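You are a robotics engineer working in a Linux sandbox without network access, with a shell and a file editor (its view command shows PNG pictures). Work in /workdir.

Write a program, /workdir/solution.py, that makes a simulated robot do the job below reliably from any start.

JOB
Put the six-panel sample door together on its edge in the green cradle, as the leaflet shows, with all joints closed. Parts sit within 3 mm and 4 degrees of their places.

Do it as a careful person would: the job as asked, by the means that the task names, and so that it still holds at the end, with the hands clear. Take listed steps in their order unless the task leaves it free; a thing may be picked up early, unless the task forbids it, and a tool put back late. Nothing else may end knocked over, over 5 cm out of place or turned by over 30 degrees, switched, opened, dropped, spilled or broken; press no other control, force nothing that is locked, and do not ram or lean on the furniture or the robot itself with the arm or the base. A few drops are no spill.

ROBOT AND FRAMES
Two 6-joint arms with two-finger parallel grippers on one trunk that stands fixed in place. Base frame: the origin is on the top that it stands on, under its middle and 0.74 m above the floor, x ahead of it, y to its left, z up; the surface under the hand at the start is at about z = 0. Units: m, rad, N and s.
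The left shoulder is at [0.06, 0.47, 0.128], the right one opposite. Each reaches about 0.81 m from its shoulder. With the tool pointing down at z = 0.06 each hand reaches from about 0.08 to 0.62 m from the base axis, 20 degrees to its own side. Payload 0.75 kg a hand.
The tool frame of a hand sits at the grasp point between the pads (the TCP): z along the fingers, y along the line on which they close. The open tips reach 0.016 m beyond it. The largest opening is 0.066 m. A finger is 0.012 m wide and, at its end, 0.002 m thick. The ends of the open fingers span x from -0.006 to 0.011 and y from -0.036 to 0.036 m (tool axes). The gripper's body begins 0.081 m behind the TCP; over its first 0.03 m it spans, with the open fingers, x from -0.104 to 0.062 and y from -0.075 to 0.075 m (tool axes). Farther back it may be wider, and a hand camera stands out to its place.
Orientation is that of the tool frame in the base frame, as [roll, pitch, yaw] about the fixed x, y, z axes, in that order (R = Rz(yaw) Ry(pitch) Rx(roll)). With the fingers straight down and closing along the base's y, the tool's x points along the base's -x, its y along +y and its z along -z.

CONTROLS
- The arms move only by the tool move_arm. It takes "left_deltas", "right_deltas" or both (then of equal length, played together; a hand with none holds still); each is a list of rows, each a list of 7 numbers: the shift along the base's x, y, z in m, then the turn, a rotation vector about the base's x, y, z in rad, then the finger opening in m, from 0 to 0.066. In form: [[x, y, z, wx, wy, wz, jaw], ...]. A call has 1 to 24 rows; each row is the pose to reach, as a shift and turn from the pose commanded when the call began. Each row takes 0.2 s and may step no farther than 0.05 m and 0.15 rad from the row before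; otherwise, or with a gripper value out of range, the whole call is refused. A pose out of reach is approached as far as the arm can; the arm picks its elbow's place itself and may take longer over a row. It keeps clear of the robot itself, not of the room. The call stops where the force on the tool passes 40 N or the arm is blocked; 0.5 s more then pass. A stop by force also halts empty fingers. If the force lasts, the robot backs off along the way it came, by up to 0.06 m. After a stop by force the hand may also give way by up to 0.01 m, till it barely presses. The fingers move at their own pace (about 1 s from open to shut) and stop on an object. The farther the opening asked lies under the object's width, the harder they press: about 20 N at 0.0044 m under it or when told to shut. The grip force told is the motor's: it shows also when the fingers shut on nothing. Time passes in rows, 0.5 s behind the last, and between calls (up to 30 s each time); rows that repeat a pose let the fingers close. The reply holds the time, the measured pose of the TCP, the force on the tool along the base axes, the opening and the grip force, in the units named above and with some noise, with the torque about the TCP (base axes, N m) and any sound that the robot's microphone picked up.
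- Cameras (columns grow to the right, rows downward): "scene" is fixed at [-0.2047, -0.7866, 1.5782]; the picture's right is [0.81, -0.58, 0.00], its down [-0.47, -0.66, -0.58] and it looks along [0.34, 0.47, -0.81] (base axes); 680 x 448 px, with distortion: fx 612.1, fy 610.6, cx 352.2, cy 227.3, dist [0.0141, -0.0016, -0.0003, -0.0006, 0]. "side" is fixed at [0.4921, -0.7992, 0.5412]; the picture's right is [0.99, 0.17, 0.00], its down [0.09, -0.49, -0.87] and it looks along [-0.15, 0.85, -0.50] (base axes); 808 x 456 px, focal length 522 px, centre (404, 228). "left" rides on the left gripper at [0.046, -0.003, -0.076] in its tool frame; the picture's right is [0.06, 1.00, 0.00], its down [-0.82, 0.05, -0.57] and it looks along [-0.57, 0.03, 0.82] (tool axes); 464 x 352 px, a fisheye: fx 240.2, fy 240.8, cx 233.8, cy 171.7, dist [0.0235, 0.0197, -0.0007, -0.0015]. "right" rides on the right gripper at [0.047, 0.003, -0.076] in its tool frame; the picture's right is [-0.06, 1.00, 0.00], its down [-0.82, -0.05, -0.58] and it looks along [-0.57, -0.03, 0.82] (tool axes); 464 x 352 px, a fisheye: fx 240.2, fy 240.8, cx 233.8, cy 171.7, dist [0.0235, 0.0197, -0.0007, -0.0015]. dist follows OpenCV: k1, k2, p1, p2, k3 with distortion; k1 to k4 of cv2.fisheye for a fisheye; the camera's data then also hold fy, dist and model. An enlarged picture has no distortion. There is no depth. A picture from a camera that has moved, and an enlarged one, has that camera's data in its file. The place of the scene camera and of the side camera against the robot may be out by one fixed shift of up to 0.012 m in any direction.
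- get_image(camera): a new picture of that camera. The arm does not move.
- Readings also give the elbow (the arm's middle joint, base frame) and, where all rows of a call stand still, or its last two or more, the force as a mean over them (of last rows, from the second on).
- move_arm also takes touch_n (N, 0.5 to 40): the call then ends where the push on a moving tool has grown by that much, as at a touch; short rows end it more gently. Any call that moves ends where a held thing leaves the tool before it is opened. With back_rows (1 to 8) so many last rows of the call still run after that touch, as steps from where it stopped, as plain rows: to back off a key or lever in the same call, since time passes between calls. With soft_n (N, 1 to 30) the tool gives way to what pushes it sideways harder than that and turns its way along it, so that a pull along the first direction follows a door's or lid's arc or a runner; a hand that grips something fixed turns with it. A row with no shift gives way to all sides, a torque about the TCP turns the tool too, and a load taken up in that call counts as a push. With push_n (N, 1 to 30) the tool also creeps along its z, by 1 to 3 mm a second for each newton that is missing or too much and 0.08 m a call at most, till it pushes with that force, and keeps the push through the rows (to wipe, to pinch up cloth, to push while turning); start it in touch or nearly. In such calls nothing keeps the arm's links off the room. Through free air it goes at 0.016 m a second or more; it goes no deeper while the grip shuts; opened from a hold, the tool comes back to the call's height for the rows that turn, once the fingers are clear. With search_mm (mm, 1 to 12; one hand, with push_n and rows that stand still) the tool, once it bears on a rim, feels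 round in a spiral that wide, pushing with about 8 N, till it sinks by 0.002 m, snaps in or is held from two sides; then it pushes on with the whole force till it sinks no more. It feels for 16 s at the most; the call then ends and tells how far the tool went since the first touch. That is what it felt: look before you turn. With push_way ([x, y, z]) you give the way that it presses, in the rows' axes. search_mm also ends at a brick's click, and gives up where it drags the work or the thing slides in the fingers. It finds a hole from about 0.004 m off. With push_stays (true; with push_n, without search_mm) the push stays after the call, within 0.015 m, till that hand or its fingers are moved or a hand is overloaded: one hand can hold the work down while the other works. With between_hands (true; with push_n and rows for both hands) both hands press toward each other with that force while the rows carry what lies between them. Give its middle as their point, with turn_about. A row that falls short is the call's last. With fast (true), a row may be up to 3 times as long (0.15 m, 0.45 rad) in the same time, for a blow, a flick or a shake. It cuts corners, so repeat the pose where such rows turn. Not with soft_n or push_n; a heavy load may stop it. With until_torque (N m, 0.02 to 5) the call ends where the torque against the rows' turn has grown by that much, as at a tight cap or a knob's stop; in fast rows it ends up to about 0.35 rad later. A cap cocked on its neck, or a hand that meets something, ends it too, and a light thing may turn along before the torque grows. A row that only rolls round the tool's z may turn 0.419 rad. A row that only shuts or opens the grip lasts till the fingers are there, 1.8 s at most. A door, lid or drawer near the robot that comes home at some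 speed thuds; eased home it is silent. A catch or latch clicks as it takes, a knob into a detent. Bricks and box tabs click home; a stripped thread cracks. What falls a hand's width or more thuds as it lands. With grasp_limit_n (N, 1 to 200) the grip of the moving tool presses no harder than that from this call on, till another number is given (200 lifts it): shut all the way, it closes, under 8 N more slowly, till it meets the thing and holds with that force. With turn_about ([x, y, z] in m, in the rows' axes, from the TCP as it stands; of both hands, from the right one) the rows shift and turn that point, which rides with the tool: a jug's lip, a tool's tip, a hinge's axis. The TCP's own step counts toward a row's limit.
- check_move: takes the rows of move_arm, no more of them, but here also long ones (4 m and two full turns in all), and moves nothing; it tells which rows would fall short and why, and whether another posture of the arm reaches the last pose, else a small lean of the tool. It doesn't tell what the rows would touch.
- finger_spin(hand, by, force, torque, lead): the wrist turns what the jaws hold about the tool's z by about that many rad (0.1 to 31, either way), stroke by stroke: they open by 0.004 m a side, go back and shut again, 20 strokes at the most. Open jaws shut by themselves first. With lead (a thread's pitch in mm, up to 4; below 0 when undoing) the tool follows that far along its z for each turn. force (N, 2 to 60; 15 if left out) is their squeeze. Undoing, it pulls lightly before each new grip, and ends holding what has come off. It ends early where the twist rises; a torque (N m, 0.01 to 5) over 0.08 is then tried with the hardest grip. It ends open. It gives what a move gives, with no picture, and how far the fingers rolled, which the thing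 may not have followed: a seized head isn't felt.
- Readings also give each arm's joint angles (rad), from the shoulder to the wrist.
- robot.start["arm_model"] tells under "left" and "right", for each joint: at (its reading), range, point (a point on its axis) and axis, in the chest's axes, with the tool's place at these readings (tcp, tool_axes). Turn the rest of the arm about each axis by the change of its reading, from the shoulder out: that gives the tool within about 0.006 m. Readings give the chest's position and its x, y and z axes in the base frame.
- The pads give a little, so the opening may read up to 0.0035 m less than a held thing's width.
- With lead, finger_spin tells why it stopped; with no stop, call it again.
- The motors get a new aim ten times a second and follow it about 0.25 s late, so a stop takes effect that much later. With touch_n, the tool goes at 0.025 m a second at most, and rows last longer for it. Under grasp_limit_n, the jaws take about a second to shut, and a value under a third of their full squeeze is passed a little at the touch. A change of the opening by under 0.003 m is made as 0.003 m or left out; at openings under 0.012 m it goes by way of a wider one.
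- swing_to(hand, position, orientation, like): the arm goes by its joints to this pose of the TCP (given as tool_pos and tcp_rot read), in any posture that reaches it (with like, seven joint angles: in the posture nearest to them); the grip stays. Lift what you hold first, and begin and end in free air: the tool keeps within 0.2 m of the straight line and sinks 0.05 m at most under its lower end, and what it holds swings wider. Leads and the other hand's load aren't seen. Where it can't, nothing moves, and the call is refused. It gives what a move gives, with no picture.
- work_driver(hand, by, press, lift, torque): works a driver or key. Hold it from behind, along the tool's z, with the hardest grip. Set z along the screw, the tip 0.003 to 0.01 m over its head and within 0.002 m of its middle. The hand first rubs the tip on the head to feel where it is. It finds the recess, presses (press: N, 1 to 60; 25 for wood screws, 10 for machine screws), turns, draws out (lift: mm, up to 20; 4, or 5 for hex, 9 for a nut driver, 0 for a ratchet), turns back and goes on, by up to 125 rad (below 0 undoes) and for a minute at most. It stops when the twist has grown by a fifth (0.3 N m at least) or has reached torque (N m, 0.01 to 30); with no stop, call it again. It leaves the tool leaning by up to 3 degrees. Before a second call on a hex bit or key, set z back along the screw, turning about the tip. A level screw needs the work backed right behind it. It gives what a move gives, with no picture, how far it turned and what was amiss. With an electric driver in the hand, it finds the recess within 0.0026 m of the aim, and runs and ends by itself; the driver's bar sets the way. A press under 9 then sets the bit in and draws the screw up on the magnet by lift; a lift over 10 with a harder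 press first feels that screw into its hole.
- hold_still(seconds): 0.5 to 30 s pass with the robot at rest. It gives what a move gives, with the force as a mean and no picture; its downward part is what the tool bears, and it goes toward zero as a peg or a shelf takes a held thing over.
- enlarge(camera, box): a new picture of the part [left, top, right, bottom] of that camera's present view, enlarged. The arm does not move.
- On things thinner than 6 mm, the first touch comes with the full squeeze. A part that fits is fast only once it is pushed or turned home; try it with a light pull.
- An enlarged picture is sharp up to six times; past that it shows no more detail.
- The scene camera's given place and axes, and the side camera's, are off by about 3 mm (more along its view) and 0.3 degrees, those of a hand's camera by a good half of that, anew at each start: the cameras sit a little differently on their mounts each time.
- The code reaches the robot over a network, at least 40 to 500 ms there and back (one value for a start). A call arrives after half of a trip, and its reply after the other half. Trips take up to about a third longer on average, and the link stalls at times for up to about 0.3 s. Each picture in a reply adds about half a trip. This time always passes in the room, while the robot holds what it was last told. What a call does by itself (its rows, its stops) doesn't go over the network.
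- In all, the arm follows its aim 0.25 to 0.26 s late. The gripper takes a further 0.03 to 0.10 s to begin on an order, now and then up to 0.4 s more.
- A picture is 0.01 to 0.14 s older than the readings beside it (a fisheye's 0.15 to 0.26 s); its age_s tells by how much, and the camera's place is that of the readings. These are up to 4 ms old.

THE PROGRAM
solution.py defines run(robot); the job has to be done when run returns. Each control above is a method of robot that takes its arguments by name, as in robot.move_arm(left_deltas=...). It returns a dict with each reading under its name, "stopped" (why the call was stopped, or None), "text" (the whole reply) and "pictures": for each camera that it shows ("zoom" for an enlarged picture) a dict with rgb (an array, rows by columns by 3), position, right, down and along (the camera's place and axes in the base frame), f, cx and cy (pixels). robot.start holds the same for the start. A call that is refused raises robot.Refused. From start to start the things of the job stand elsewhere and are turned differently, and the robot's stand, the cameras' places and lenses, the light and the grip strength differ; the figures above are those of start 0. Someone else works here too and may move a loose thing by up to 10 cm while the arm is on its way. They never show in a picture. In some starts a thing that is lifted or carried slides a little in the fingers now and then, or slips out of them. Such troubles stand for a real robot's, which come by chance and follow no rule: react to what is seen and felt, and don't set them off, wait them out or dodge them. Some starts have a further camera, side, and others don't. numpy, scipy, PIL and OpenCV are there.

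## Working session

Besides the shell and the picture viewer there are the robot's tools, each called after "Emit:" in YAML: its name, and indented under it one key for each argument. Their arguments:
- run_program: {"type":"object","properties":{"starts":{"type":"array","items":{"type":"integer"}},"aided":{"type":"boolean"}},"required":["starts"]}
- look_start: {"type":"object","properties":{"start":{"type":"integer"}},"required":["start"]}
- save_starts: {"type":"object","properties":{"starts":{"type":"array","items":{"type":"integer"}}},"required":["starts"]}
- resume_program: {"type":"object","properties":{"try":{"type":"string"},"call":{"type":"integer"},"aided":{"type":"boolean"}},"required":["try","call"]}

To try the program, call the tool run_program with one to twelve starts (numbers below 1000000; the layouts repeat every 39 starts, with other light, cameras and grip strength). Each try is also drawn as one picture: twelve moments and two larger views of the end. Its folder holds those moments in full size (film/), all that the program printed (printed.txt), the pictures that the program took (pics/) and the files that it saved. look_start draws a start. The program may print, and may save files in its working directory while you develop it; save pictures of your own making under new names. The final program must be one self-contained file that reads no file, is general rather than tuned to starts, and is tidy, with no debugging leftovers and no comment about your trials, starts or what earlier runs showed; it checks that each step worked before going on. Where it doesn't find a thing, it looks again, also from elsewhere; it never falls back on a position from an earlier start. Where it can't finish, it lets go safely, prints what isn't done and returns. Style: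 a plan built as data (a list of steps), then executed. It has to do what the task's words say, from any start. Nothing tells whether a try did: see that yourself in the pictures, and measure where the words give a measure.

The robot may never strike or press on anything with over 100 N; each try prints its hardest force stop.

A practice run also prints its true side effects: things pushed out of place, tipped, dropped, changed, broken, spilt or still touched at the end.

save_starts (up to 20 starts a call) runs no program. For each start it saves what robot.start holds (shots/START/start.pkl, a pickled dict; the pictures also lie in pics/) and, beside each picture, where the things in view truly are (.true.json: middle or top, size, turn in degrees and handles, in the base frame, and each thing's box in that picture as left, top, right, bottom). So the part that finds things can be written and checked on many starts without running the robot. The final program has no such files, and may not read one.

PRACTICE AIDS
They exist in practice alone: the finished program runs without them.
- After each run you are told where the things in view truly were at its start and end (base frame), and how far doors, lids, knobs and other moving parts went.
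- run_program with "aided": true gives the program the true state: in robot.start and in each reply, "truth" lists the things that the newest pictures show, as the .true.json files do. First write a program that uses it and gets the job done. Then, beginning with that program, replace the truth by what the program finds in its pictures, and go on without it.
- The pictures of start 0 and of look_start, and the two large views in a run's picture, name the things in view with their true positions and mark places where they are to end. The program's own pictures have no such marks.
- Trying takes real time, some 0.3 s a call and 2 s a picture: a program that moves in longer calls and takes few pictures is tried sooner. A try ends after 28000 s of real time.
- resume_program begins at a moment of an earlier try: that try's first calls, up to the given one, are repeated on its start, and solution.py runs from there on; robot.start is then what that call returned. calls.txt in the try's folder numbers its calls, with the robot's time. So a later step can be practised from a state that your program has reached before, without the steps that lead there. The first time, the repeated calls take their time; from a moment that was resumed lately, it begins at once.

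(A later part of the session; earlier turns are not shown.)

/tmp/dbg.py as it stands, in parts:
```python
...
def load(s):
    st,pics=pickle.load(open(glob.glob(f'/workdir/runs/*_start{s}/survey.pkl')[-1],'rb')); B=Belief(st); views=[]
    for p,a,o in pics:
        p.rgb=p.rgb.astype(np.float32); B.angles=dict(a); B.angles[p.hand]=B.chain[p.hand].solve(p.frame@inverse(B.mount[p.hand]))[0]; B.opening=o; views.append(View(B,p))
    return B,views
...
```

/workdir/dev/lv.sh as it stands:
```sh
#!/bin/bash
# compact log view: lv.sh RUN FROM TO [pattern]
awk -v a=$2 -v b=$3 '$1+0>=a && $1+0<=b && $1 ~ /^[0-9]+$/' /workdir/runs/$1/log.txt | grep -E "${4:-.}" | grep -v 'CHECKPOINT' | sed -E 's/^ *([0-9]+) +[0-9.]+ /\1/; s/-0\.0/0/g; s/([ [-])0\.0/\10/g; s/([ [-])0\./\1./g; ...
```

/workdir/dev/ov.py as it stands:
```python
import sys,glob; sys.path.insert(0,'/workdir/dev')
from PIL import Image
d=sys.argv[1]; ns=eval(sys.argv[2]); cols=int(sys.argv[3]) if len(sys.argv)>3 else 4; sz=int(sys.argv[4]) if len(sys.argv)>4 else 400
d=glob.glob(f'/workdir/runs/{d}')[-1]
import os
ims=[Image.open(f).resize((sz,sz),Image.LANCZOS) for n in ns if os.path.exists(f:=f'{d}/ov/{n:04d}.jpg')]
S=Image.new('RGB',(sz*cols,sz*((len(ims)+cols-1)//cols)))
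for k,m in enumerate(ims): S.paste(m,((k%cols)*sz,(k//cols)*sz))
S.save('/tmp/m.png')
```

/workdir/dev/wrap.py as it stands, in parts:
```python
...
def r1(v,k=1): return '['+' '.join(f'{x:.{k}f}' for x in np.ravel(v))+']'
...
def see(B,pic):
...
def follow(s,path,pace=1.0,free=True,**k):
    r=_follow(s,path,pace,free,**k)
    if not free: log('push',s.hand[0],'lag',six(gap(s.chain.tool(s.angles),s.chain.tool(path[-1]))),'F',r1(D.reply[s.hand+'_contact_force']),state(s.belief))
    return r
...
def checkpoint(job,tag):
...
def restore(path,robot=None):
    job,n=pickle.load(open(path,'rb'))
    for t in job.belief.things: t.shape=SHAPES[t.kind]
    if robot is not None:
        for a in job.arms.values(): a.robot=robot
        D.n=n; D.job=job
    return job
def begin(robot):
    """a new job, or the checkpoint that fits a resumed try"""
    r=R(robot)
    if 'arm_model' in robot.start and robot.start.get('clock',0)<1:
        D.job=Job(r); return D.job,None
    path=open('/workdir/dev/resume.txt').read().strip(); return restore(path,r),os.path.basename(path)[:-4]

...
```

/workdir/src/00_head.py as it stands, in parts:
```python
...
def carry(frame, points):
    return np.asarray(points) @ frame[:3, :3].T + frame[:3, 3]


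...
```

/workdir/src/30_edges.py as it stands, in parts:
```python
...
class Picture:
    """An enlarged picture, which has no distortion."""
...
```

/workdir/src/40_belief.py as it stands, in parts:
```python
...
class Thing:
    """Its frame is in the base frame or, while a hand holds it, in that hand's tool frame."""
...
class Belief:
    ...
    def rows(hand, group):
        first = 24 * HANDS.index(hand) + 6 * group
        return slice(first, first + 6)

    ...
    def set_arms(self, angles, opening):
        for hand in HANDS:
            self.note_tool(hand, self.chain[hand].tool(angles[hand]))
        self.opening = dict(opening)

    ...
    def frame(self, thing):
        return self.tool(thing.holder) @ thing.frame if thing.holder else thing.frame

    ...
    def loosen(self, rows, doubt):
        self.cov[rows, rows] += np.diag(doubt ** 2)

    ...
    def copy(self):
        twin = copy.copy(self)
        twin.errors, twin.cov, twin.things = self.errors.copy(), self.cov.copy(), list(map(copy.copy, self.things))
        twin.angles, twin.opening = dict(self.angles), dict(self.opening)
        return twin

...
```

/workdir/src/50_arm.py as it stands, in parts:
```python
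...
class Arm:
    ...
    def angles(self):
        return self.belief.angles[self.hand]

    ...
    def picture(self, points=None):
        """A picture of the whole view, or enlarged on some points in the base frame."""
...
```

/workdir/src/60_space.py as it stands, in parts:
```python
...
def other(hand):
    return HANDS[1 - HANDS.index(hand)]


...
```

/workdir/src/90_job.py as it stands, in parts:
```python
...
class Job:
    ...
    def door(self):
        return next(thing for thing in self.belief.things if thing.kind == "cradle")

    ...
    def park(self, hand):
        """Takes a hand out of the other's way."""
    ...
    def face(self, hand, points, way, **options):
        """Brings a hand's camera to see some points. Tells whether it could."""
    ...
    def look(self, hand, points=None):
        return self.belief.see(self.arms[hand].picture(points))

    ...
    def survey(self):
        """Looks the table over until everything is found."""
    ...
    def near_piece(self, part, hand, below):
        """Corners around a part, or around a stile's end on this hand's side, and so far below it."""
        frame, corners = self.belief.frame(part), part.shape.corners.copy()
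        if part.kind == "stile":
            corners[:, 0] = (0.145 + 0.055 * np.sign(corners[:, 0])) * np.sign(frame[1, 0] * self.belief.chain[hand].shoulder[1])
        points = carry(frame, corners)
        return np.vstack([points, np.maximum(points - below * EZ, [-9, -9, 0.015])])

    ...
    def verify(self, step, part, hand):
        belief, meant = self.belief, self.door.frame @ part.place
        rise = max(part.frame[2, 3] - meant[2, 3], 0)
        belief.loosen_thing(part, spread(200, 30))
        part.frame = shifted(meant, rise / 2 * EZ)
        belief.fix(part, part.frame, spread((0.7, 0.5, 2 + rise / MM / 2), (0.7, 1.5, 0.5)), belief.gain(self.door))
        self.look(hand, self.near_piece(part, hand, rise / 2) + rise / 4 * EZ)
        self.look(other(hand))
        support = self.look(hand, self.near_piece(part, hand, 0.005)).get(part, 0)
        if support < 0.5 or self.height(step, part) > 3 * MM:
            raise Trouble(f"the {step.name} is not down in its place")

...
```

View /tmp/m.png

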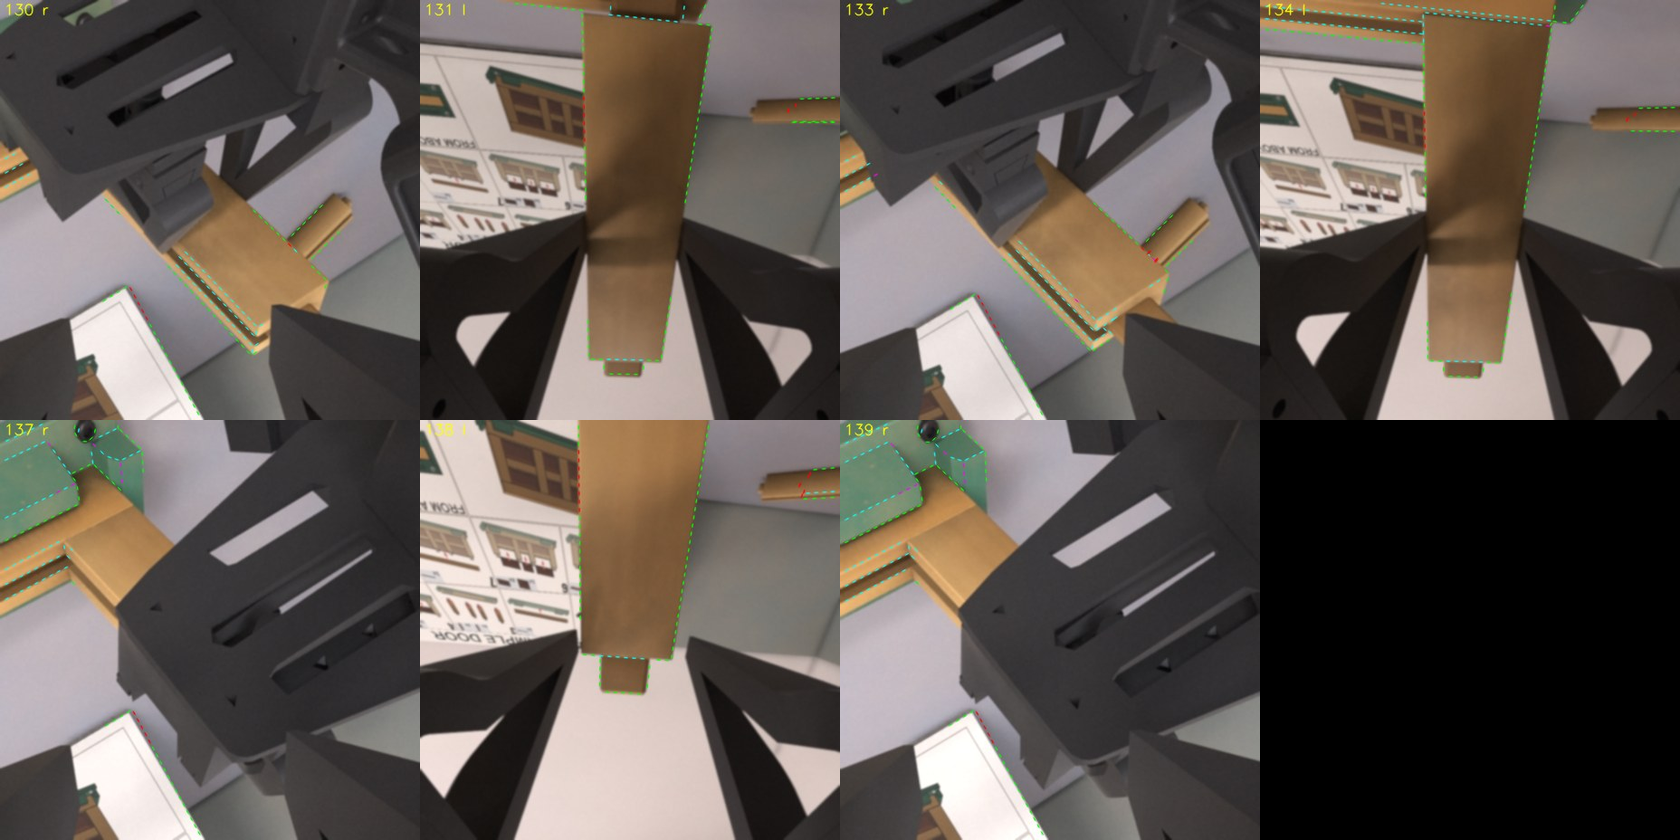

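```bash
cd /workdir; head -3 runs/011_start0/calls.txt | cut -c1-160; grep -E '^ *28[1-6]' runs/011_start0/calls.txt | cut -c1-120; tail -5 runs/011_start0/log.txt | cut -c1-150; python - <<'E'
import sys; sys.path.insert(0,'/workdir/dev')
from wrap import *
j=restore('/workdir/runs/011_start0/ck/5.pkl'); print(vars(j).keys(), vars(j.arms['left']).keys(), vars(j.belief).keys(), vars(j.belief.things[0]).keys())
for t in j.belief.things: print(t.kind, r1(t.frame[:3,3]*1e3), t.place is not None)
E
```

```text
1 2.6 s move_arm
2 4.6 s move_arm
3 4.6 s enlarge
281 363.3 s move_arm
282 363.4 s enlarge
283 363.5 s enlarge
 280  361.6  jaw r 32 -> 32.4 F 0.0
 281  363.3  push r lag [-1.4 0.1 -1.8 0.0 -0.0 0.4] F [-1.0 -0.3 -1.8] off [-0.8 1.0 0.3 -0.5 -0.6 0.2] sd [0.1 0.2 0.2 0.1 0.1 0.3]
 282  363.3  see l  dT [0.1 0.0] off [-0.6 -0.2 0.1 -0.1 -0.1 0.3] sd [0.3 0.4 0.3 0.4 0.2 0.4]
 283  363.3  see r  dT [0.4 0.1] off [-0.5 -0.0 0.2 0.1 -0.3 0.3] sd [0.2 0.2 0.2 0.2 0.2 0.3]
 283  363.3 CHECKPOINT 5
dict_keys(['belief', 'arms', 'placed', 'unseen']) dict_keys(['robot', 'belief', 'hand', 'chain', 'sag', 'command', 'jaw', 'fisheye']) dict_keys(['chain', 'errors', 'cov', 'things', 'angles', 'opening', 'corner', 'random', 'mount']) dict_keys(['kind', 'shape', 'frame', 'rows', 'holder', 'place', 'support'])
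cradle [400.1 18.4 -0.0] False
leaflet [678.0 26.0 -2.0] False
small panel [566.7 -332.8 42.5] False
large panel [518.9 -333.0 42.1] False
large panel [471.3 -333.4 41.8] False
rest [519.0 -333.1 0.0] False
large panel [277.1 -303.0 40.7] False
large panel [228.5 -306.5 40.4] False
small panel [179.6 -309.6 42.0] False
rest [227.6 -307.2 0.2] False
stile [400.4 17.7 28.0] True
stile [207.3 11.4 10.1] False
end rail [398.6 199.3 107.1] True
end rail [401.8 -163.8 107.1] True
middle rail [398.6 63.5 107.0] True
middle rail [400.4 -26.1 107.0] True
long muntin [518.4 -40.1 12.0] False
long muntin [490.0 589.2 12.0] False
short muntin [640.7 443.6 12.0] False
```

```bash
cd /workdir; python - <<'E'
import re
p='dev/wrap.py'; s=open(p).read()
s=s.replace("    for t in job.belief.things: t.shape=SHAPES[t.kind]\n    if robot","    for t in job.belief.things:\n        t.shape=SHAPES[t.kind]\n        for k,v in vars(Thing(t.kind,None,None)).items(): vars(t).setdefault(k,v)\n    if robot")
open(p,'w').write(s)
p='src/90_job.py'; s=open(p).read()
s=s.replace("""        self.look(hand, self.near_piece(part, hand, rise / 2) + rise / 4 * EZ)
        self.look(other(hand))
""","""        self.look(other(hand))
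        self.park(other(hand))
        self.look(hand, self.near_piece(part, hand, rise / 2) + rise / 4 * EZ)
""")
open(p,'w').write(s)
E
echo /workdir/runs/011_start0/ck/5.pkl > dev/resume.txt
```

```text
(no output)
```

Emit:
resume_program:
  try: "011_start0"
  call: 283

```text
start 0: the program ran to its end; ended at 464 s after 76 calls; force stops 0; side effects: none; picture: runs/014_start0/film.png
truly, at the start (base frame, m): door stile middle [0.21, 0.015, 0.01], turned -96.0 degrees; door stile middle [0.308, 0.023, 0.01], turned -95.0 degrees; end rail middle [0.329, 0.29, 0.01], turned -93.0 degrees; middle rail middle [0.405, 0.41, 0.01], turned -96.0 degrees; middle rail middle [0.209, 0.345, 0.01], turned -89.0 degrees; end rail middle [0.252, 0.512, 0.01], turned -109.0 degrees; long muntin middle [0.66, 0.423, 0.012], turned 118.0 degrees; short muntin middle [0.495, 0.569, 0.012], turned 85.0 degrees; long muntin middle [0.521, -0.039, 0.012], turned -99.0 degrees; large door panel middle [0.276, -0.302, 0.042], turned -88.0 degrees; small door panel middle [0.181, -0.306, 0.042], turned -88.0 degrees; large door panel middle [0.228, -0.304, 0.042], turned -88.0 degrees; large door panel middle [0.519, -0.332, 0.042], turned -90.0 degrees; small door panel middle [0.567, -0.333, 0.042], turned -90.0 degrees; large door panel middle [0.471, -0.332, 0.042], turned -90.0 degrees; panel rest middle [0.228, -0.304, 0.01], turned -88.0 degrees
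truly, at the end (base frame, m): door stile middle [0.21, 0.015, 0.01], turned -96.0 degrees; door stile middle [0.403, 0.02, 0.028], turned -90.0 degrees; end rail middle [0.403, 0.202, 0.107], turned -88.0 degrees; middle rail middle [0.399, 0.03, 0.108], turned -89.0 degrees; middle rail middle [0.403, -0.025, 0.107], turned -89.0 degrees; end rail middle [0.403, -0.162, 0.107], turned 90.0 degrees; long muntin middle [0.66, 0.423, 0.012], turned 118.0 degrees; short muntin middle [0.495, 0.569, 0.012], turned 85.0 degrees; long muntin middle [0.521, -0.039, 0.012], turned -99.0 degrees; large door panel middle [0.277, -0.302, 0.042], turned -88.0 degrees; small door panel middle [0.181, -0.306, 0.042], turned -88.0 degrees; large door panel middle [0.403, 0.132, 0.069], turned -90.0 degrees; large door panel middle [0.519, -0.332, 0.042], turned -90.0 degrees; small door panel middle [0.567, -0.333, 0.042], turned -90.0 degrees; large door panel middle [0.471, -0.332, 0.042], turned -90.0 degrees; door leaflet middle [0.677, 0.02, 0.133], turned -90.0 degrees
ERR lower left panel Trouble('the lower left panel is not down in its place')
calls 359 real 318
```

```bash
cd /workdir; dev/lv.sh 014_start0 283 359 | grep -vE 'see [lr] dT' | head -75
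```

```text
283STEP 5 lower left panel
283pick large panel cost 10.1 right w14 at [18 0 5] z[-.34 00 -.94] meet [354 29 280] next w14 at [-18 0 -9] z[-.17 00 .98]
285 grasp right large panel 
286 jaw r 66 -> 65.9 F .1
289 jaw r 26 -> 26.1 F 0
292 settle 1 .6 [-.4 1.7 5.1 .2 .3 0] -> [.8 -.3 .9 .2 .2 -.2]
293 push r lag [.3 -.9 -.4 .2 .3 -.2] F [.6 .7 1.8] 
295 settle 1 .9 [.6 -1.5 -1.0 .2 .2 -.2] -> [.2 -.5 -1.3 .2 .2 -.2]
296 jaw r 0 -> 13.3 F 19.8
297 push r lag [-.8 -1.8 -2.5 0 -.1 0] F [-.2 -.2 -1.9] off [438.0 -174.2 14.4 .7 1.4 2.3]
298 see r *largep:9 dT [.2 .1] slip [-.2 -.7 -1.0 1.6 -.3 .5] off [437.9 -173.0 15.7 2.3 1.7 2.4]
298hand_over large panel cost 10.2 right w14 at [17 1 2] z[-.34 03 -.94] meet [282 -66 279] next w14 at [-18 0 -9] z[-.17 00 .98]
300 see r *largep:9 middle:0 middle:4 dT [.7 .2] slip [.3 0 -.3 .1 .2 .2] 
300 grasp left large panel 
301 jaw l 66 -> 65.9 F 0
303 see l *largep:7 dT [1.0 .2] slip [-.3 -.2 -.6 .1 .7 .2] 
304 jaw l 26 -> 26.1 F .2
306 see l *largep:7 dT [.8 .1] slip [0 .2 0 -.2 .5 0] 
307 settle 1 .6 [.9 4.2 -3.4 .7 .4 -.5] -> [-.7 .7 .5 .3 -.1 -.3]
308 push l lag [.4 .7 -2.3 .2 .3 -.2] F [-.2 1.3 .2] 
309 see l *largep:8 dT [.8 .1] slip [-.6 0 -.1 0 1.9 0] 
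311 settle 2 1.0 [.5 1.2 -1.8 1.6 -.2 -1.2] -> [-.2 .3 -.6 .9 0 -.9]
312 jaw l 0 -> 13.3 F 19.5
313 jaw r 26 -> 26.1 F 0
314 push r lag [.2 .8 -2.1 -.2 0 .1] F [1.8 1.3 .7] 
315 see l *largep:7 dT [.2 0] slip [-.3 0 1.6 0 -2.2 .7] 
316fit lower left panel large panel
319 see l *largep:8 middle:5 dT [.4 .1] slip [2.8 -.5 -2.5 .2 1.3 -.4] off [4.8 -1.2 183.2 -.4 -1.2 0]
321 see r leafle:6 *largep:9 middle:0 dT [.4 .3] slip [.1 -.1 -1.9 .1 2.2 0] off [4.7 -.9 184.8 -.3 -3.4 .1]
322 see l *largep:9 middle:5 dT [.2 0] slip [.1 .1 -.1 -.3 0 -.1] off [4.8 -.6 185.0 -.6 -3.4 .1]
324 see r leafle:6 *largep:9 middle:0 dT [.1 0] slip [.1 .1 -.1 -.2 .1 0] off [.7 .4 157.7 -.3 .3 .3]
325 see l *largep:8 dT [.1 .1] slip [.1 0 -.1 -.1 .1 0] off [1.1 .4 157.9 -.6 .3 .4]
326 settle 1 .9 [.1 -1.0 1.4 .3 .6 .4] -> [.1 .3 1.1 .5 .5 .2]
327 push l lag [.4 -.6 -3.6 .4 .5 .1] F [3.6 -3.0 -.1] off [.3 .3 139.6 -.5 .4 .1]
328 see r *largep:9 middle:1 dT [.2 .1] slip [.2 .1 .1 -.4 0 -.1] off [.5 -.1 139.5 -1.0 .4 .1]
329 see l *largep:7 dT [.1 .1] slip [.1 0 -.1 0 0 0] off [.7 .2 139.6 -.8 .4 .2]
332 settle 3 1.3 [-.2 -.6 3.1 .4 .9 .2] -> [-.1 0 -1.6 .7 .9 .1]
333 push l lag [-.9 -2.5 .8 0 -.3 -.3] F [1.1 -3.0 3.1] off [2.3 -.7 124.7 .3 0 -.3]
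334 see r *largep:8 middle:1 dT [.1 .1] slip [1.0 .2 -.4 -.1 -6.6 -.4] off [3.4 -1.7 127.2 0 6.5 .3]
335 see l *largep:7 dT [.2 .1] slip [-.2 .1 .2 .4 0 .1] off [3.8 -1.0 127.2 .5 6.5 .3]
336 push l lag [1.6 -1.4 -3.2 .4 0 0] F [2.3 -2.6 1.0] off [1.0 1.7 136.3 -.1 .4 -.1]
337 see r *largep:9 middle:3 dT [.1 0] slip [-.3 0 0 -.2 -.3 .1] off [.5 2.0 136.3 -.2 .7 -.2]
338 see l *largep:8 middle:1 middle:5 dT [.1 .1] slip [0 0 0 .3 0 0] off [1.1 1.0 136.6 .1 .8 -.1]
339 settle 1 .8 [1.0 -.7 .1 .8 -.1 -.1] -> [.1 .2 -.6 .8 .2 -.2]
340 push l lag [-.5 -2.6 2.6 -.4 -.3 -.3] F [1.8 -3.1 2.0] off [2.5 -.4 126.5 .2 -.4 -.3]
341 see r leafle:5 *largep:8 middle:2 dT [0 0] slip [.2 0 -.4 -.4 -5.5 .1] off [2.7 -.4 128.4 -.1 5.1 -.5]
342 see l *largep:7 middle:4 dT [.3 .1] slip [.2 0 .2 .3 -.1 0] off [3.2 -.6 128.6 .2 5.2 -.4]
343 push l lag [.3 -1.9 -1.9 .3 0 -.1] F [1.8 -2.4 .6] off [1.6 .4 137.5 -.1 .3 -.1]
344 see r *largep:9 middle:2 dT [0 0] slip [.3 0 0 -.1 0 -.1] off [1.6 .3 137.6 -.2 .3 -.1]
345 see l *largep:7 middle:5 dT [.1 .1] slip [0 0 -.1 .2 .1 .1] off [1.8 .1 137.5 .1 .2 -.1]
347 settle 2 .8 [.1 -1.0 1.0 .2 -.1 -.1] -> [-.6 .3 -.1 .4 .1 -.2]
348 push l lag [1.1 -.7 1.7 -.2 -.3 -.2] F [1.7 -1.0 -.4] off [1.5 1.2 125.6 .3 -.2 -.2]
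349 see r *largep:9 middle:1 dT [.1 0] slip [0 .1 -.2 -.5 -.1 -.2] off [1.2 1.5 125.9 -.3 0 -.2]
350 see l *largep:7 middle:2 middle:5 dT [.1 0] slip [0 0 0 .4 -.1 0] off [1.7 1.4 126.0 .1 .1 -.1]
351 push l lag [1.4 -.9 1.1 -.2 -.4 .1] F [.2 0 .3] off [.8 1.6 31.9 .3 -.2 .1]
352 see r *largep:9 middle:0 longmu:0 dT [.2 0] slip [-.2 0 -.3 0 0 0] off [0 1.5 32.2 .4 -.2 .1]
353 see l *largep:6 middle:4 dT [1.0 .2] slip [2.0 0 .8 0 -.6 -.3] off [-.7 2.3 32.4 .3 .2 .3]
354 jaw l 26 -> 26.1 F 0
355 push l lag [.6 -.4 -1.2 -.1 -.3 -.3] F [.7 -.2 -.8] off [-.7 2.3 32.4 .3 .2 .3]
355 verify lower left panel large panel right
356 see l middle:0 dT [.7 .1] off [-2.6 4.9 15.1 .5 -.5 -.5]
358 see r leafle:6 largep:4 stile:0 middle:0 longmu:0 dT [.1 0] off [-2.1 5.0 21.2 .5 -.6 -.5]
359 see r leafle:6 largep:5 stile:0 middle:0 longmu:0 dT [0 0] off [-2.0 5.0 21.3 .5 -.5 -.5]
359 TROUBLE in verify the lower left panel is not down in its place
359 TROUBLE in fit the lower left panel is not down in its place
359Traceback (most recent call last):
```

```bash
cd /workdir; dev/lv.sh 014_start0 283 300 'see|!!'; python dev/ov.py 014_start0 "[300,321,334,335,349,350,352,353,356,358]" 5 380
```

```text
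288 see r dT [1.3 .2] 
291 see r dT [.7 .1] 
294 see r dT [.4 .1] 
298 see r *largep:9 dT [.2 .1] slip [-.2 -.7 -1.0 1.6 -.3 .5] off [437.9 -173.0 15.7 2.3 1.7 2.4]
300 see r *largep:9 middle:0 middle:4 dT [.7 .2] slip [.3 0 -.3 .1 .2 .2] 
```

View /tmp/m.png

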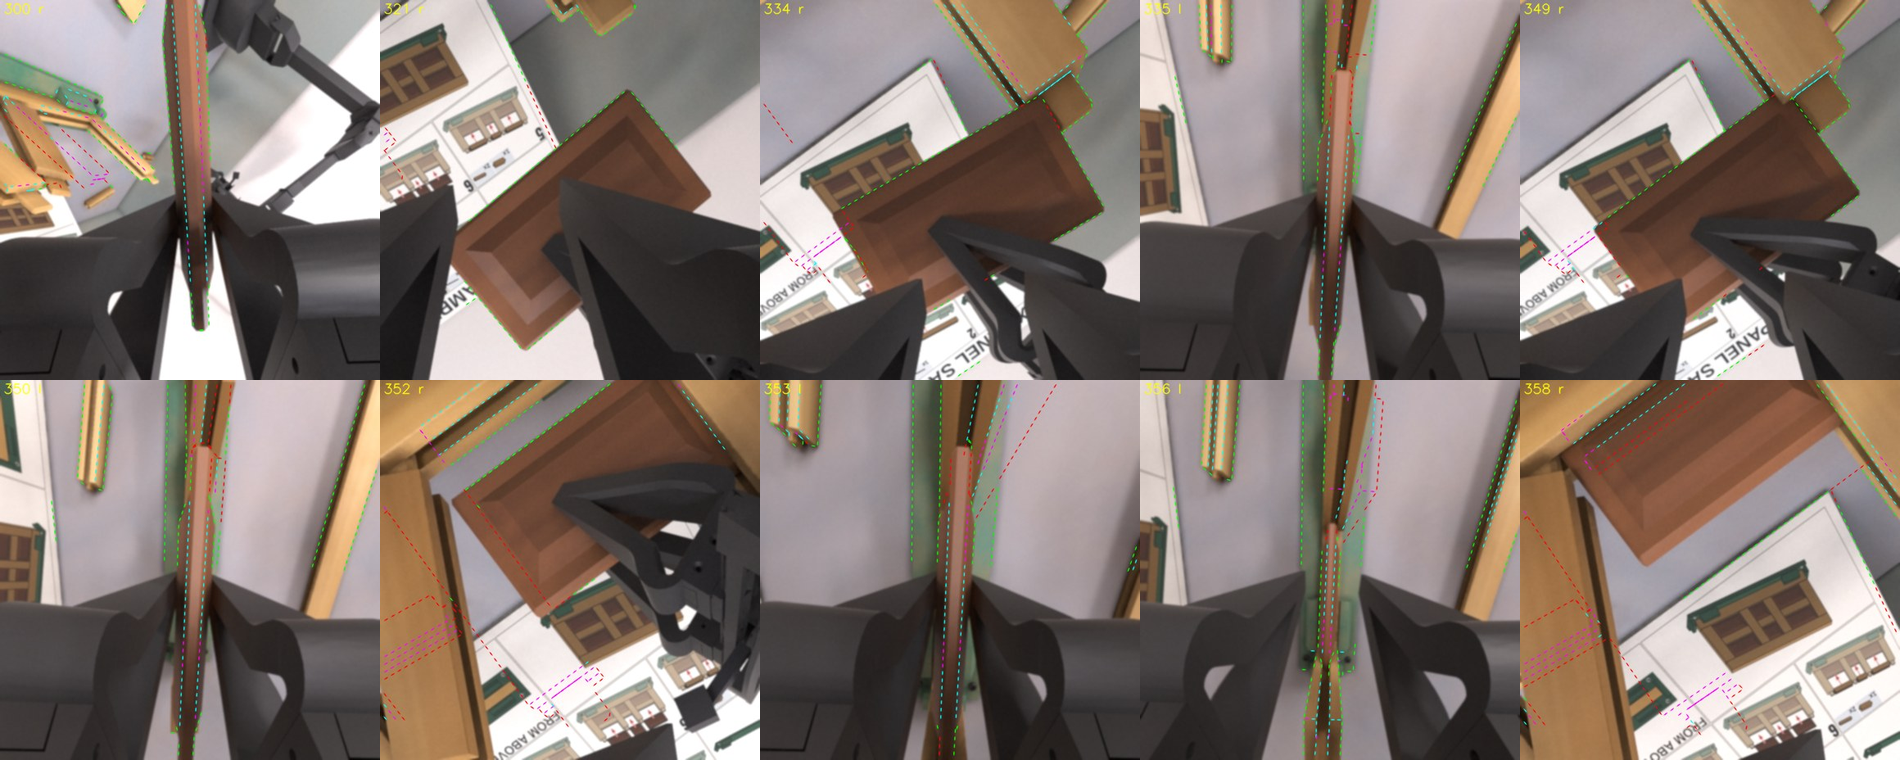

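```bash
cd /workdir; dev/lv.sh 011_start0 183 283 'middle:[0-5]|STEP|!!' | cut -c1-90; ls runs/011_start0/film | tr '\n' ' '; python - <<'E'
from PIL import Image
import glob
a=Image.open('/workdir/runs/011_start0/film.png'); b=Image.open('/workdir/runs/014_start0/film.png'); print(a.size,b.size)
E
```

```text
183 see l leafle:5 middle:1 dT [.5 .1] off [-.5 -.4 0 0 0 0] sd [.7 .5 2.0 .7 .7 .5]
183STEP 3 right middle rail
197 see l middle:0 *middle:9 dT [1.0 .4] slip [.2 0 .5 -.1 -.4 0] off [3.1 0 35.0 -.6 1.0 
199 see r leafle:5 middle:1 *middle:9 dT [1.4 .1] slip [-.2 .1 -.2 -.3 .3 -.1] off [2.0 -.
200 see l middle:0 *middle:9 dT [.2 .2] slip [0 0 0 0 0 0] off [2.0 -.4 36.3 -.9 .9 -1.2] 
202 see r leafle:4 middle:0 *middle:9 dT [.2 0] slip [0 0 0 -.2 0 0] off [1.6 .4 30.9 -.3 
203 see l middle:0 *middle:9 dT [.3 .2] slip [0 0 .1 0 0 0] off [1.2 1.1 31.5 -.3 0 -.1] s
210 see l middle:1 *middle:9 dT [.5 .2] slip [.1 0 .2 0 -.3 0] off [.5 1.5 12.0 .7 .1 .2] 
211 see r leafle:3 middle:0 *middle:9 dT [.6 .1] slip [-.1 -.1 -.4 .1 .5 .1] off [.7 .5 12
212 see l middle:0 *middle:9 dT [.2 .1] slip [-.1 0 0 0 0 0] off [.6 .7 12.1 .4 .3 0] sd [
216 see r leafle:3 middle:1 *middle:9 dT [.2 0] slip [-.1 -.1 -.4 .1 .4 .1] off [-.1 .9 .1
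220 see r leafle:2 middle:1 dT [.1 0] off [.3 -.6 0 0 .1 .2] sd [.4 .3 .3 .2 .3 .4]
221STEP 4 right end rail
241 see r *endrai:9 middle:2 dT [.8 .1] slip [-1.2 .6 .3 .1 1.8 -.7] 
244 see r *endrai:9 middle:1 dT [.3 .1] slip [.7 .3 .4 -.1 .2 .3] 
00_0s.png 01_21s.png 02_39s.png 03_73s.png 04_98s.png 05_117s.png 06_140s.png 07_169s.png 08_207s.png 09_263s.png 10_311s.png 11_364s.png (1280, 1000) (1280, 1000)
```

View /workdir/runs/014_start0/film.png

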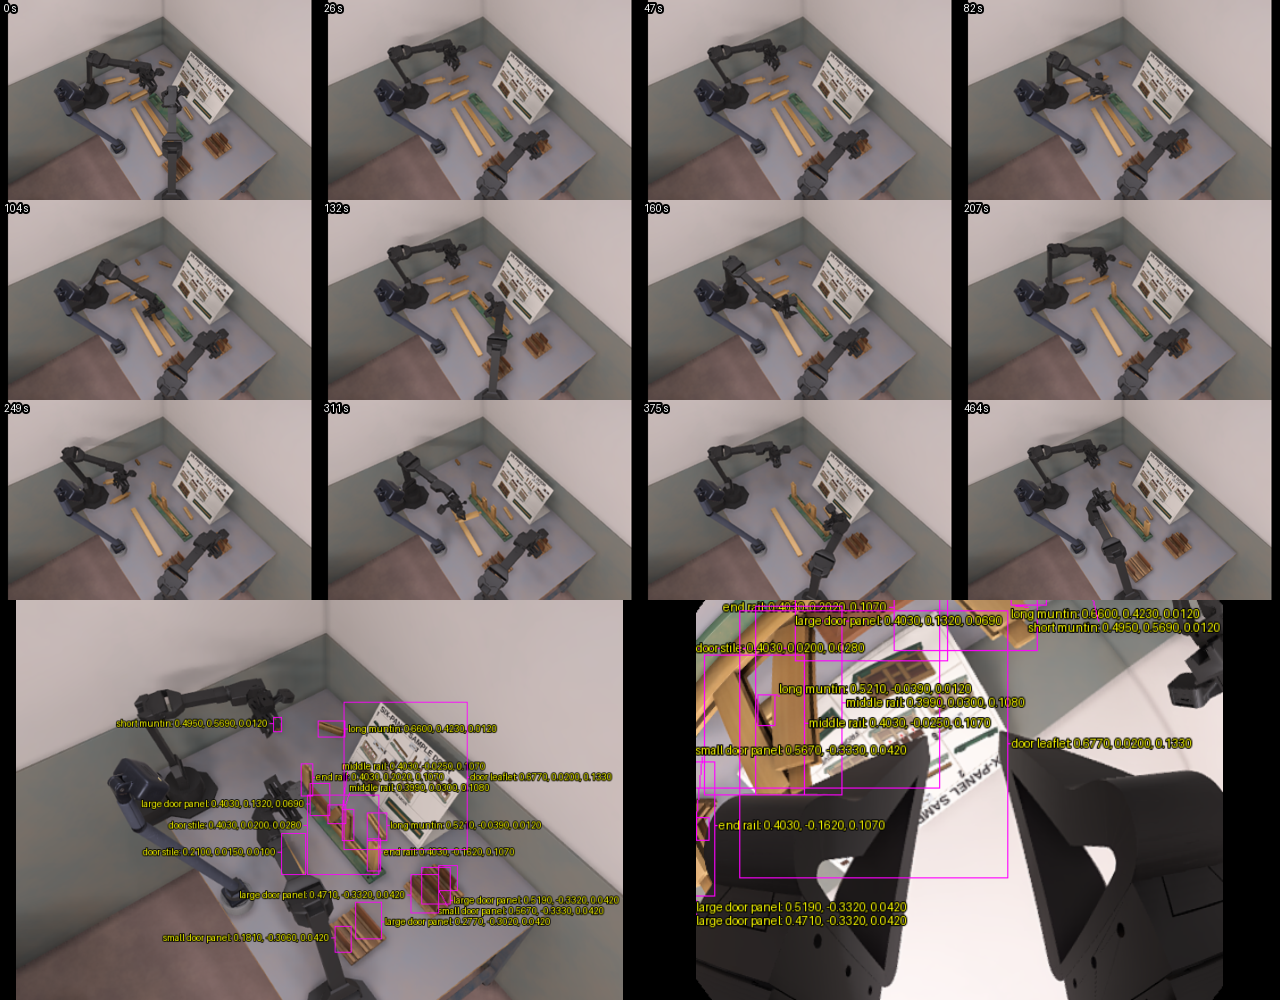

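```bash
cd /workdir; dev/lv.sh 011_start0 158 183 | sed -E 's/ sd \[.*//' ; python dev/ov.py 011_start0 "[170,171,173,174,177,178,179,180,182,183]" 5 380
```

```text
158 push l lag [-1.3 .3 -2.3 0 -.1 0] F [-.3 -.3 -2.3] 
159 see l *middle:9 dT [.4 0] slip [0 -.2 .8 .3 -.4 .1] 
159fit left middle rail middle rail
162 see l leafle:5 *middle:9 dT [.6 .2] slip [.1 0 .4 .1 -.3 0] off [2.8 1.2 47.0 -.1 .5 -.6]
164 see r leafle:5 *middle:9 dT [.9 .2] slip [-.3 0 -.6 .4 .7 0] off [3.0 -.2 46.9 -.7 .6 -1.0]
165 see l leafle:5 *middle:9 dT [.1 .1] slip [.1 0 .1 0 -.2 0] off [2.8 -.2 46.3 -.6 .8 -1.0]
167 see r leafle:6 *middle:9 dT [.3 0] slip [0 0 0 .1 0 0] off [-.7 -.7 29.6 -.3 0 -.3]
168 see l leafle:5 *middle:9 dT [.4 .1] slip [0 0 0 .1 0 0] off [-.6 -.1 30.5 -.2 0 -.3]
170 settle 2 1.0 [-.3 .5 6.5 0 .2 -.3] -> [-.4 -.3 -.7 -.1 .1 -.3]
171 push l lag [.3 1.6 2.1 .1 -.3 .4] F [-.6 .5 2.2] off [-1.8 .2 12.6 .3 .1 .4]
172 see l leafle:5 *middle:9 dT [.2 .1] slip [.3 0 .4 -.1 -.7 0] off [-1.6 1.3 12.8 1.0 .1 .5]
173 see r *middle:9 dT [.5 0] slip [-.2 0 -.6 .2 .6 0] off [-1.4 .2 13.1 .4 .1 .3]
174 see l leafle:6 *middle:9 dT [.2 0] slip [0 0 .1 0 -.1 0] off [-1.4 .1 13.2 .5 .1 .3]
175 push l lag [.3 -.5 11.8 .2 -1.8 0] F [-2.0 3.8 11.2] off [.5 .4 11.9 1.7 .3 0]
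176 push l lag [.6 -.2 15.7 -.4 -2.1 .2] F [-2.0 3.1 11.4] off [.1 .7 11.8 2.1 -.3 .2]
177 see l leafle:5 *middle:9 dT [.1 0] slip [-.3 .1 .3 -.3 2.0 1.2] off [-.3 1.7 13.0 .1 .8 .3]
178 see r *middle:9 dT [.3 0] slip [-.2 -.1 -.4 .1 .6 .1] off [-.1 1.3 13.1 -.5 1.0 .3]
179 see l leafle:5 *middle:9 dT [.1 0] slip [0 0 0 0 -.1 0] off [-.1 1.3 13.2 -.5 1.0 .2]
180 jaw l 44 -> 44.5 F .1
181 push l lag [.1 -.2 -1.8 .1 .1 -.1] F [-.2 -.7 0] off [-.1 1.3 13.2 -.5 1.0 .2]
182 see r leafle:6 middle:0 dT [0 0] off [-.5 -.4 0 0 0 0]
183 see l leafle:5 middle:1 dT [.5 .1] off [-.5 -.4 0 0 0 0]
183STEP 3 right middle rail
183pick middle rail cost 1.0 left w32 at [0 -2 0] z[00 .98 .17]
```

View /tmp/m.png

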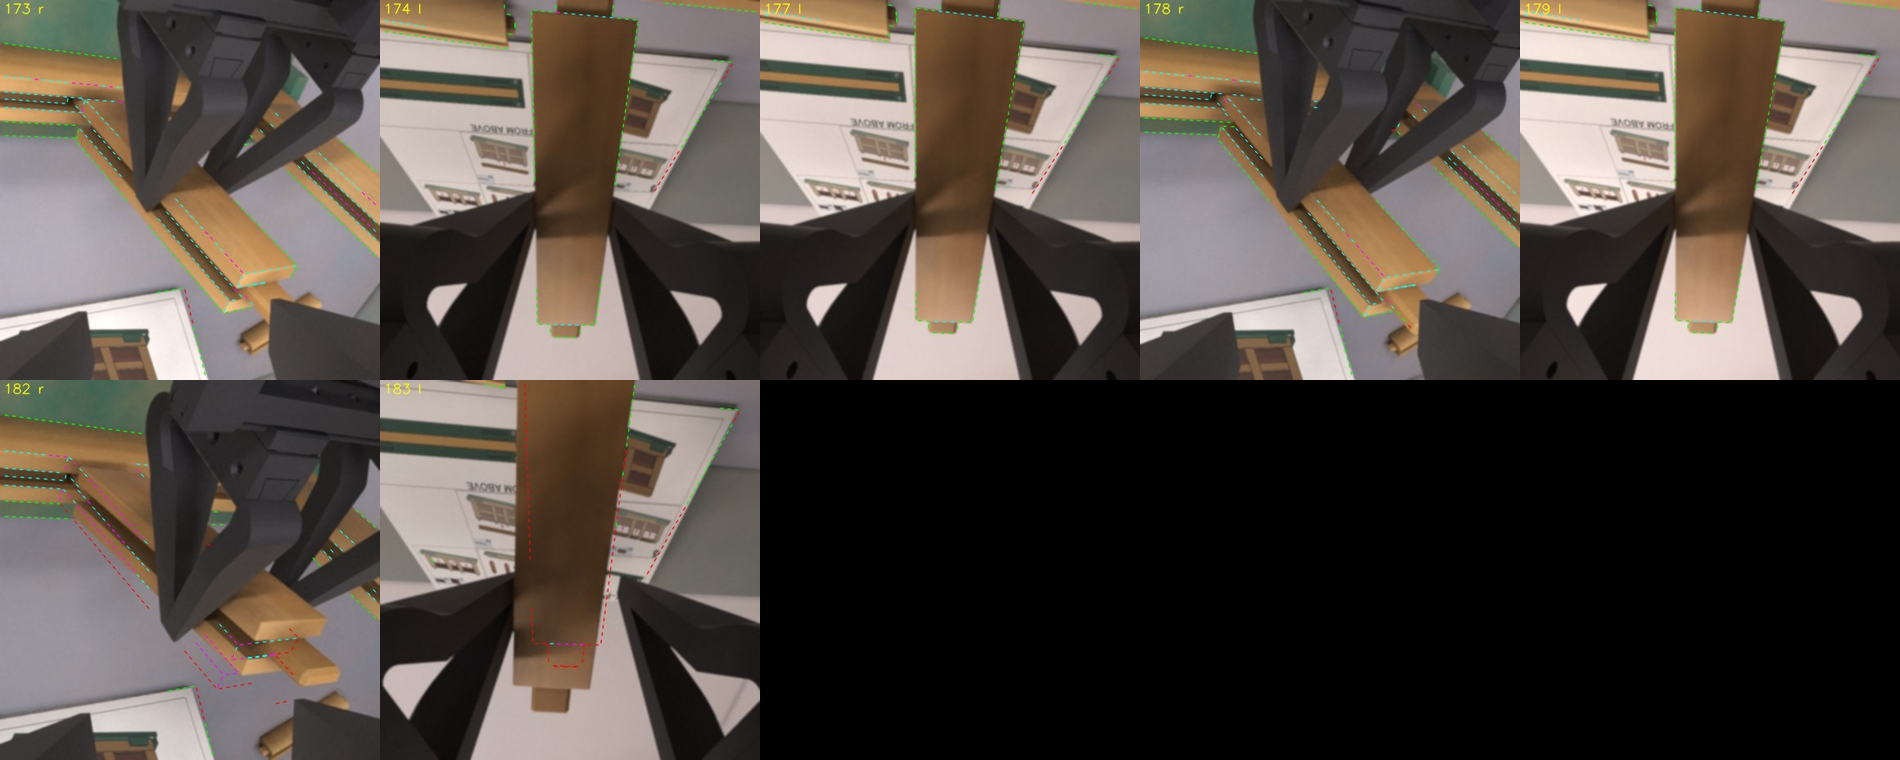

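```bash
cd /workdir; head -c 1500 dev/sysid.py; echo; ls runs | head -20 | tr '\n' ' '; cat dev/fake.py | head -30; ls runs/014_start0/pics | head -5; cat runs/014_start0/pics/$(ls runs/014_start0/pics | grep json | head -1) | tr -d ' \n' | head -c 600; du -sh runs
```

```text
import sys; sys.path.insert(0,'/workdir/dev')
from base import *
from scipy.optimize import least_squares
D=pickle.load(open('runs/006_start0/data.pkl','rb')); K=Kin(D['start'],'left')
log=[l for l in D['log'] if l[0]!='right']
Q=lambda st: np.array(st['left_joint angles'])[[0,1,3,4,5,6]]
def build(off):
    q=Q(D['start']); seq=[]
    for h,Ts,st in log:
        qs=[]
        for T in (Ts or []):
            q,e=K.ik(TT(T[:3,:3]@rot(off[3:]),T[:3,3]+off[:3]),q); qs.append(q)
        seq.append((qs,Q(st),h))
    return seq
seq=build(np.zeros(6))
np.set_printoptions(linewidth=200,suppress=True,precision=1)
# error q-qc against last movement direction
prev=None; E=[];S=[];kind=[]
for i,(qs,q,h) in enumerate(seq):
    if qs: qc=qs[-1]
    if prev is not None and i>50: E.append(q-qc); S.append(q-prev); kind.append(0 if not qs else (1 if len(qs)==2 and np.allclose(qs[0],qs[1]) else 2))
    prev=q
E=np.array(E)*1e3;S=np.array(S)*1e3;kind=np.array(kind)
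for j in range(6):
    for k in(2,1):
        up=(kind==k)&(S[:,j]>2.5); dn=(kind==k)&(S[:,j]<-2.5)
        print(j,k,'up',up.sum(),E[up,j].mean().round(1),E[up,j].std().round(1),'down',dn.sum(),E[dn,j].mean().round(1),E[dn,j].std().round(1))
    print('   creep after big', np.abs(S[kind==0,j]).mean().round(1))
print('---')
# linearised offset: dq = J^-1 [dp, R dw]
def jac(q):
    T,J,_,_=K.fk(q,True); B=np.eye(6); B[3:,3:]=T[:3,:3]; return np.linalg.solve(J,B)
Js=[[jac(q) for q in qs] for qs,_,_ in seq]
def sim(x):
    off=x[:6]*1e-
002_start1 004_start1 005_start0 006_start0 007_start1 008_start2 008_start3 008_start6 009_start0 009_start12 009_start13 009_start15 009_start18 009_start21 009_start22 009_start27 009_start3 009_start33 009_start5 009_start8 # a stand-in robot without physics, for catching slips of the pen
import sys,pickle; sys.path.insert(0,'/workdir/dev')
import numpy as np
from scipy.spatial.transform import Rotation as Ro
class Fake:
    class Refused(Exception): pass
    def __init__(s,n):
        s.start=pickle.load(open(f'/workdir/shots/{n}/start.pkl','rb')); s.st=dict(s.start); s.M={}
        for h in('left','right'):
            c=s.start['pictures'][h]; R=Ro.from_euler('xyz',s.st[h+'_tcp_rot']).as_matrix(); s.M[h]=(R.T@(c['position']-s.st[h+'_tool_pos']),R.T@np.array([c['right'],c['down'],c['along']]).T)
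    def move_arm(s,**k):
        for h in('left','right'):
            rows=k.get(h+'_deltas')
            if rows:
                a=np.vstack([np.zeros(7),rows]); assert np.linalg.norm(np.diff(a[:,:3],axis=0),axis=1).max()<=.05
                r=Ro.from_rotvec(a[:,3:6]); assert (r[1:]*r[:-1].inv()).magnitude().max()<=.15
                s.st[h+'_tool_pos']=np.array(s.st[h+'_tool_pos'])+rows[-1][:3]; s.st[h+'_tcp_rot']=(r[-1]*Ro.from_euler('xyz',s.st[h+'_tcp_rot'])).as_euler('xyz'); s.st[h+'_gripper_width']=rows[-1][6]
        return dict(s.st)
    def enlarge(s,camera,box):
        h=camera; R=Ro.from_euler('xyz',s.st[h+'_tcp_rot']).as_matrix(); A=R@s.M[h][1]
        return dict(pictures=dict(zoom=dict(rgb=np.full((464,464,3),128,np.uint8),position=s.st[h+'_tool_pos']+R@s.M[h][0],right=A[:,0],down=A[:,1],along=A[:,2],f=250,cx=232,cy=270)))
318_zoom.json
318_zoom.png
324_zoom.json
324_zoom.png
327_zoom.json
{"position":[0.4039,-0.2477,0.2079],"right":[-0.9991,-0.0168,0.0391],"down":[0.0323,0.2969,0.9544],"along":[-0.0276,0.9547,-0.296],"f":252.8,"cx":235.4,"cy":292.6,"age_s":0.202}777M	runs
```

```bash
cd /workdir; cp solution.py dev/driver.py; cat > solution.py <<'E'
import sys; sys.path.insert(0,'/workdir/dev')
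from wrap import *
def run(robot):
    job,tag=begin(robot)
    job.survey(); B=job.belief; out=[]
    for hand,sx in (('right',1),('left',-1)):
        job.park(other(hand)); arm=job.arms[hand]
        pts=carry(job.door.frame,[[sx*.16,0,.02]])
        job.face(hand,pts,[0.1,sx*.3,-1],within=10,far=(.15,.18)); job.look(hand); job.look(hand)
        for j in range(6):
            for s in (1,1,-1,-1,-1,1,1,-1):
                q=arm.angles.copy(); q[j]+=s*(0.012 if j<3 else 0.03); arm.follow([q],0.4)
                for k in range(2 if j==0 else 1):
                    p=arm.picture(); out.append((hand,j,s,k,dict(B.angles),p.frame,p.f,p.centre,p.rgb.astype(np.float16)))
    checkpoint(job,0); pickle.dump(out,open('/tmp/backlash_%d.pkl'%round(job.door.frame[0,3]*1e3),'wb'))
E
```

```text
(no output)
```

Emit:
run_program:
  starts: [13]

```text
start 13: the program ran to its end; ended at 258 s after 246 calls; force stops 0; side effects: none; picture: runs/015_start13/film.png
truly, at the start (base frame, m): door stile middle [0.239, 0.024, 0.01], turned -93.0 degrees; door stile middle [0.318, 0.046, 0.01], turned -86.0 degrees; end rail middle [0.332, 0.288, 0.01], turned -85.0 degrees; middle rail middle [0.247, 0.427, 0.01], turned -93.0 degrees; middle rail middle [0.316, 0.364, 0.01], turned -84.0 degrees; end rail middle [0.273, 0.495, 0.01], turned -99.0 degrees; long muntin middle [0.641, 0.465, 0.012], turned 80.0 degrees; short muntin middle [0.585, 0.35, 0.012], turned -47.0 degrees; long muntin middle [0.481, 0.382, 0.012], turned 106.0 degrees; large door panel middle [0.3, -0.296, 0.042], turned -56.0 degrees; small door panel middle [0.22, -0.35, 0.042], turned -56.0 degrees; large door panel middle [0.26, -0.323, 0.042], turned -56.0 degrees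; large door panel middle [0.58, -0.304, 0.042], turned -74.0 degrees; small door panel middle [0.626, -0.291, 0.042], turned -74.0 degrees; large door panel middle [0.534, -0.317, 0.042], turned -74.0 degrees; panel rest middle [0.26, -0.323, 0.01], turned -56.0 degrees
truly, at the end (base frame, m): door stile middle [0.239, 0.024, 0.01], turned -93.0 degrees; door stile middle [0.318, 0.046, 0.01], turned -86.0 degrees; end rail middle [0.332, 0.288, 0.01], turned -85.0 degrees; middle rail middle [0.247, 0.427, 0.01], turned -93.0 degrees; middle rail middle [0.316, 0.364, 0.01], turned -84.0 degrees; end rail middle [0.273, 0.495, 0.01], turned -99.0 degrees; long muntin middle [0.641, 0.465, 0.012], turned 80.0 degrees; short muntin middle [0.585, 0.35, 0.012], turned -47.0 degrees; long muntin middle [0.481, 0.382, 0.012], turned 106.0 degrees; large door panel middle [0.3, -0.296, 0.042], turned -56.0 degrees; small door panel middle [0.22, -0.35, 0.042], turned -56.0 degrees; large door panel middle [0.26, -0.323, 0.042], turned -56.0 degrees; large door panel middle [0.58, -0.304, 0.042], turned -74.0 degrees; small door panel middle [0.626, -0.291, 0.042], turned -74.0 degrees; large door panel middle [0.534, -0.317, 0.042], turned -74.0 degrees; panel rest middle [0.26, -0.323, 0.01], turned -56.0 degrees
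```

```bash
cd /workdir; cp dev/driver.py solution.py; cat > dev/t_backlash.py <<'E'
import sys; sys.path.insert(0,'/workdir/dev')
from wrap import *
job=restore('/workdir/runs/015_start13/ck/0.pkl'); B0=job.belief
out=pickle.load(open(glob.glob('/tmp/backlash_*.pkl')[0],'rb'))
for hand,j,s,k,ang,frame,f,c,rgb in out:
    p=Picture.__new__(Picture); p.hand=hand; p.frame=frame; p.f=f; p.centre=c; p.rgb=rgb.astype(np.float32); p.size=np.array(rgb.shape[1::-1])
    if (j,s,k)==(0,1,0) and not globals().get('h')==hand:
        h=hand; B1=B0.copy(); B1.set_arms(ang,B0.opening); B1.see(p); B1.see(p); last=None; jj=-1
    B=B1.copy(); B.angles=dict(ang); B.cov=np.eye(len(B.cov))*1e-14
    r=B.rows(hand,0); sd=np.full(6,0.02*DEG); sd[j]=1*DEG; B.loosen(r,sd)
    if j!=jj: print('\n',hand,j,end=': '); jj=j
    fit=B.fit(p,range(len(B.things)))
    print(('+' if s>0 else '-') if k==0 else '=',f'{fit.change[r][j]*1e3:.1f}',end=' ')
    if k==0 and j>0 or k==1: pass
    B1.angles=dict(ang)
E
python dev/t_backlash.py
```

```text
 right 0: + -0.0 = -0.1 + 0.5 = 0.5 - -0.7 = -0.9 - -0.2 = -0.2 - 0.1 = 0.1 + 0.1 = 0.0 + 0.1 = -0.0 - -0.0 = -0.2 
 right 1: + -0.3 + 0.1 - 0.1 - 0.1 - -0.2 + -0.1 + -0.0 - -0.1 
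 right 2: + 1.0 + 0.3 - 0.5 - 1.1 - 1.2 + 0.6 + 0.1 - 0.6 
 right 3: + 0.2 + -0.1 - 0.7 - 0.3 - 0.5 + -0.1 + 0.8 - 0.8 
 right 4: + 0.0 + 0.4 - -0.2 - 1.4 - 1.3 + 1.4 + 1.0 - 0.3 
 right 5: + 1.4 + 1.5 - 2.1 - 1.9 - 2.2 + 2.4 + 1.8 - 1.8 
 left 0: + -0.0 = -0.1 + 0.3 = 0.3 - -0.4 = -0.5 - -0.4 = -0.4 - -0.1 = -0.1 + -0.3 = -0.2 + -0.9 = -1.0 - -0.5 = -0.5 
 left 1: + -0.1 + 0.3 - 0.1 - 0.3 - 0.6 + 0.7 + 0.2 - 0.1 
 left 2: + 0.7 + 0.4 - 1.2 - 0.5 - 1.1 + 0.6 + 0.7 - 1.1 
 left 3: + -0.0 + -0.6 - -0.4 - -1.5 - -0.6 + -1.2 + -0.0 - -0.8 
 left 4: + 1.0 + 0.2 - 0.4 - 0.6 - 1.3 + 0.8 + 0.7 - 0.2 
 left 5: + -2.8 + -2.5 - -2.4 - -2.3 - -4.1 + -3.6 + -2.8 - -3.2 
```

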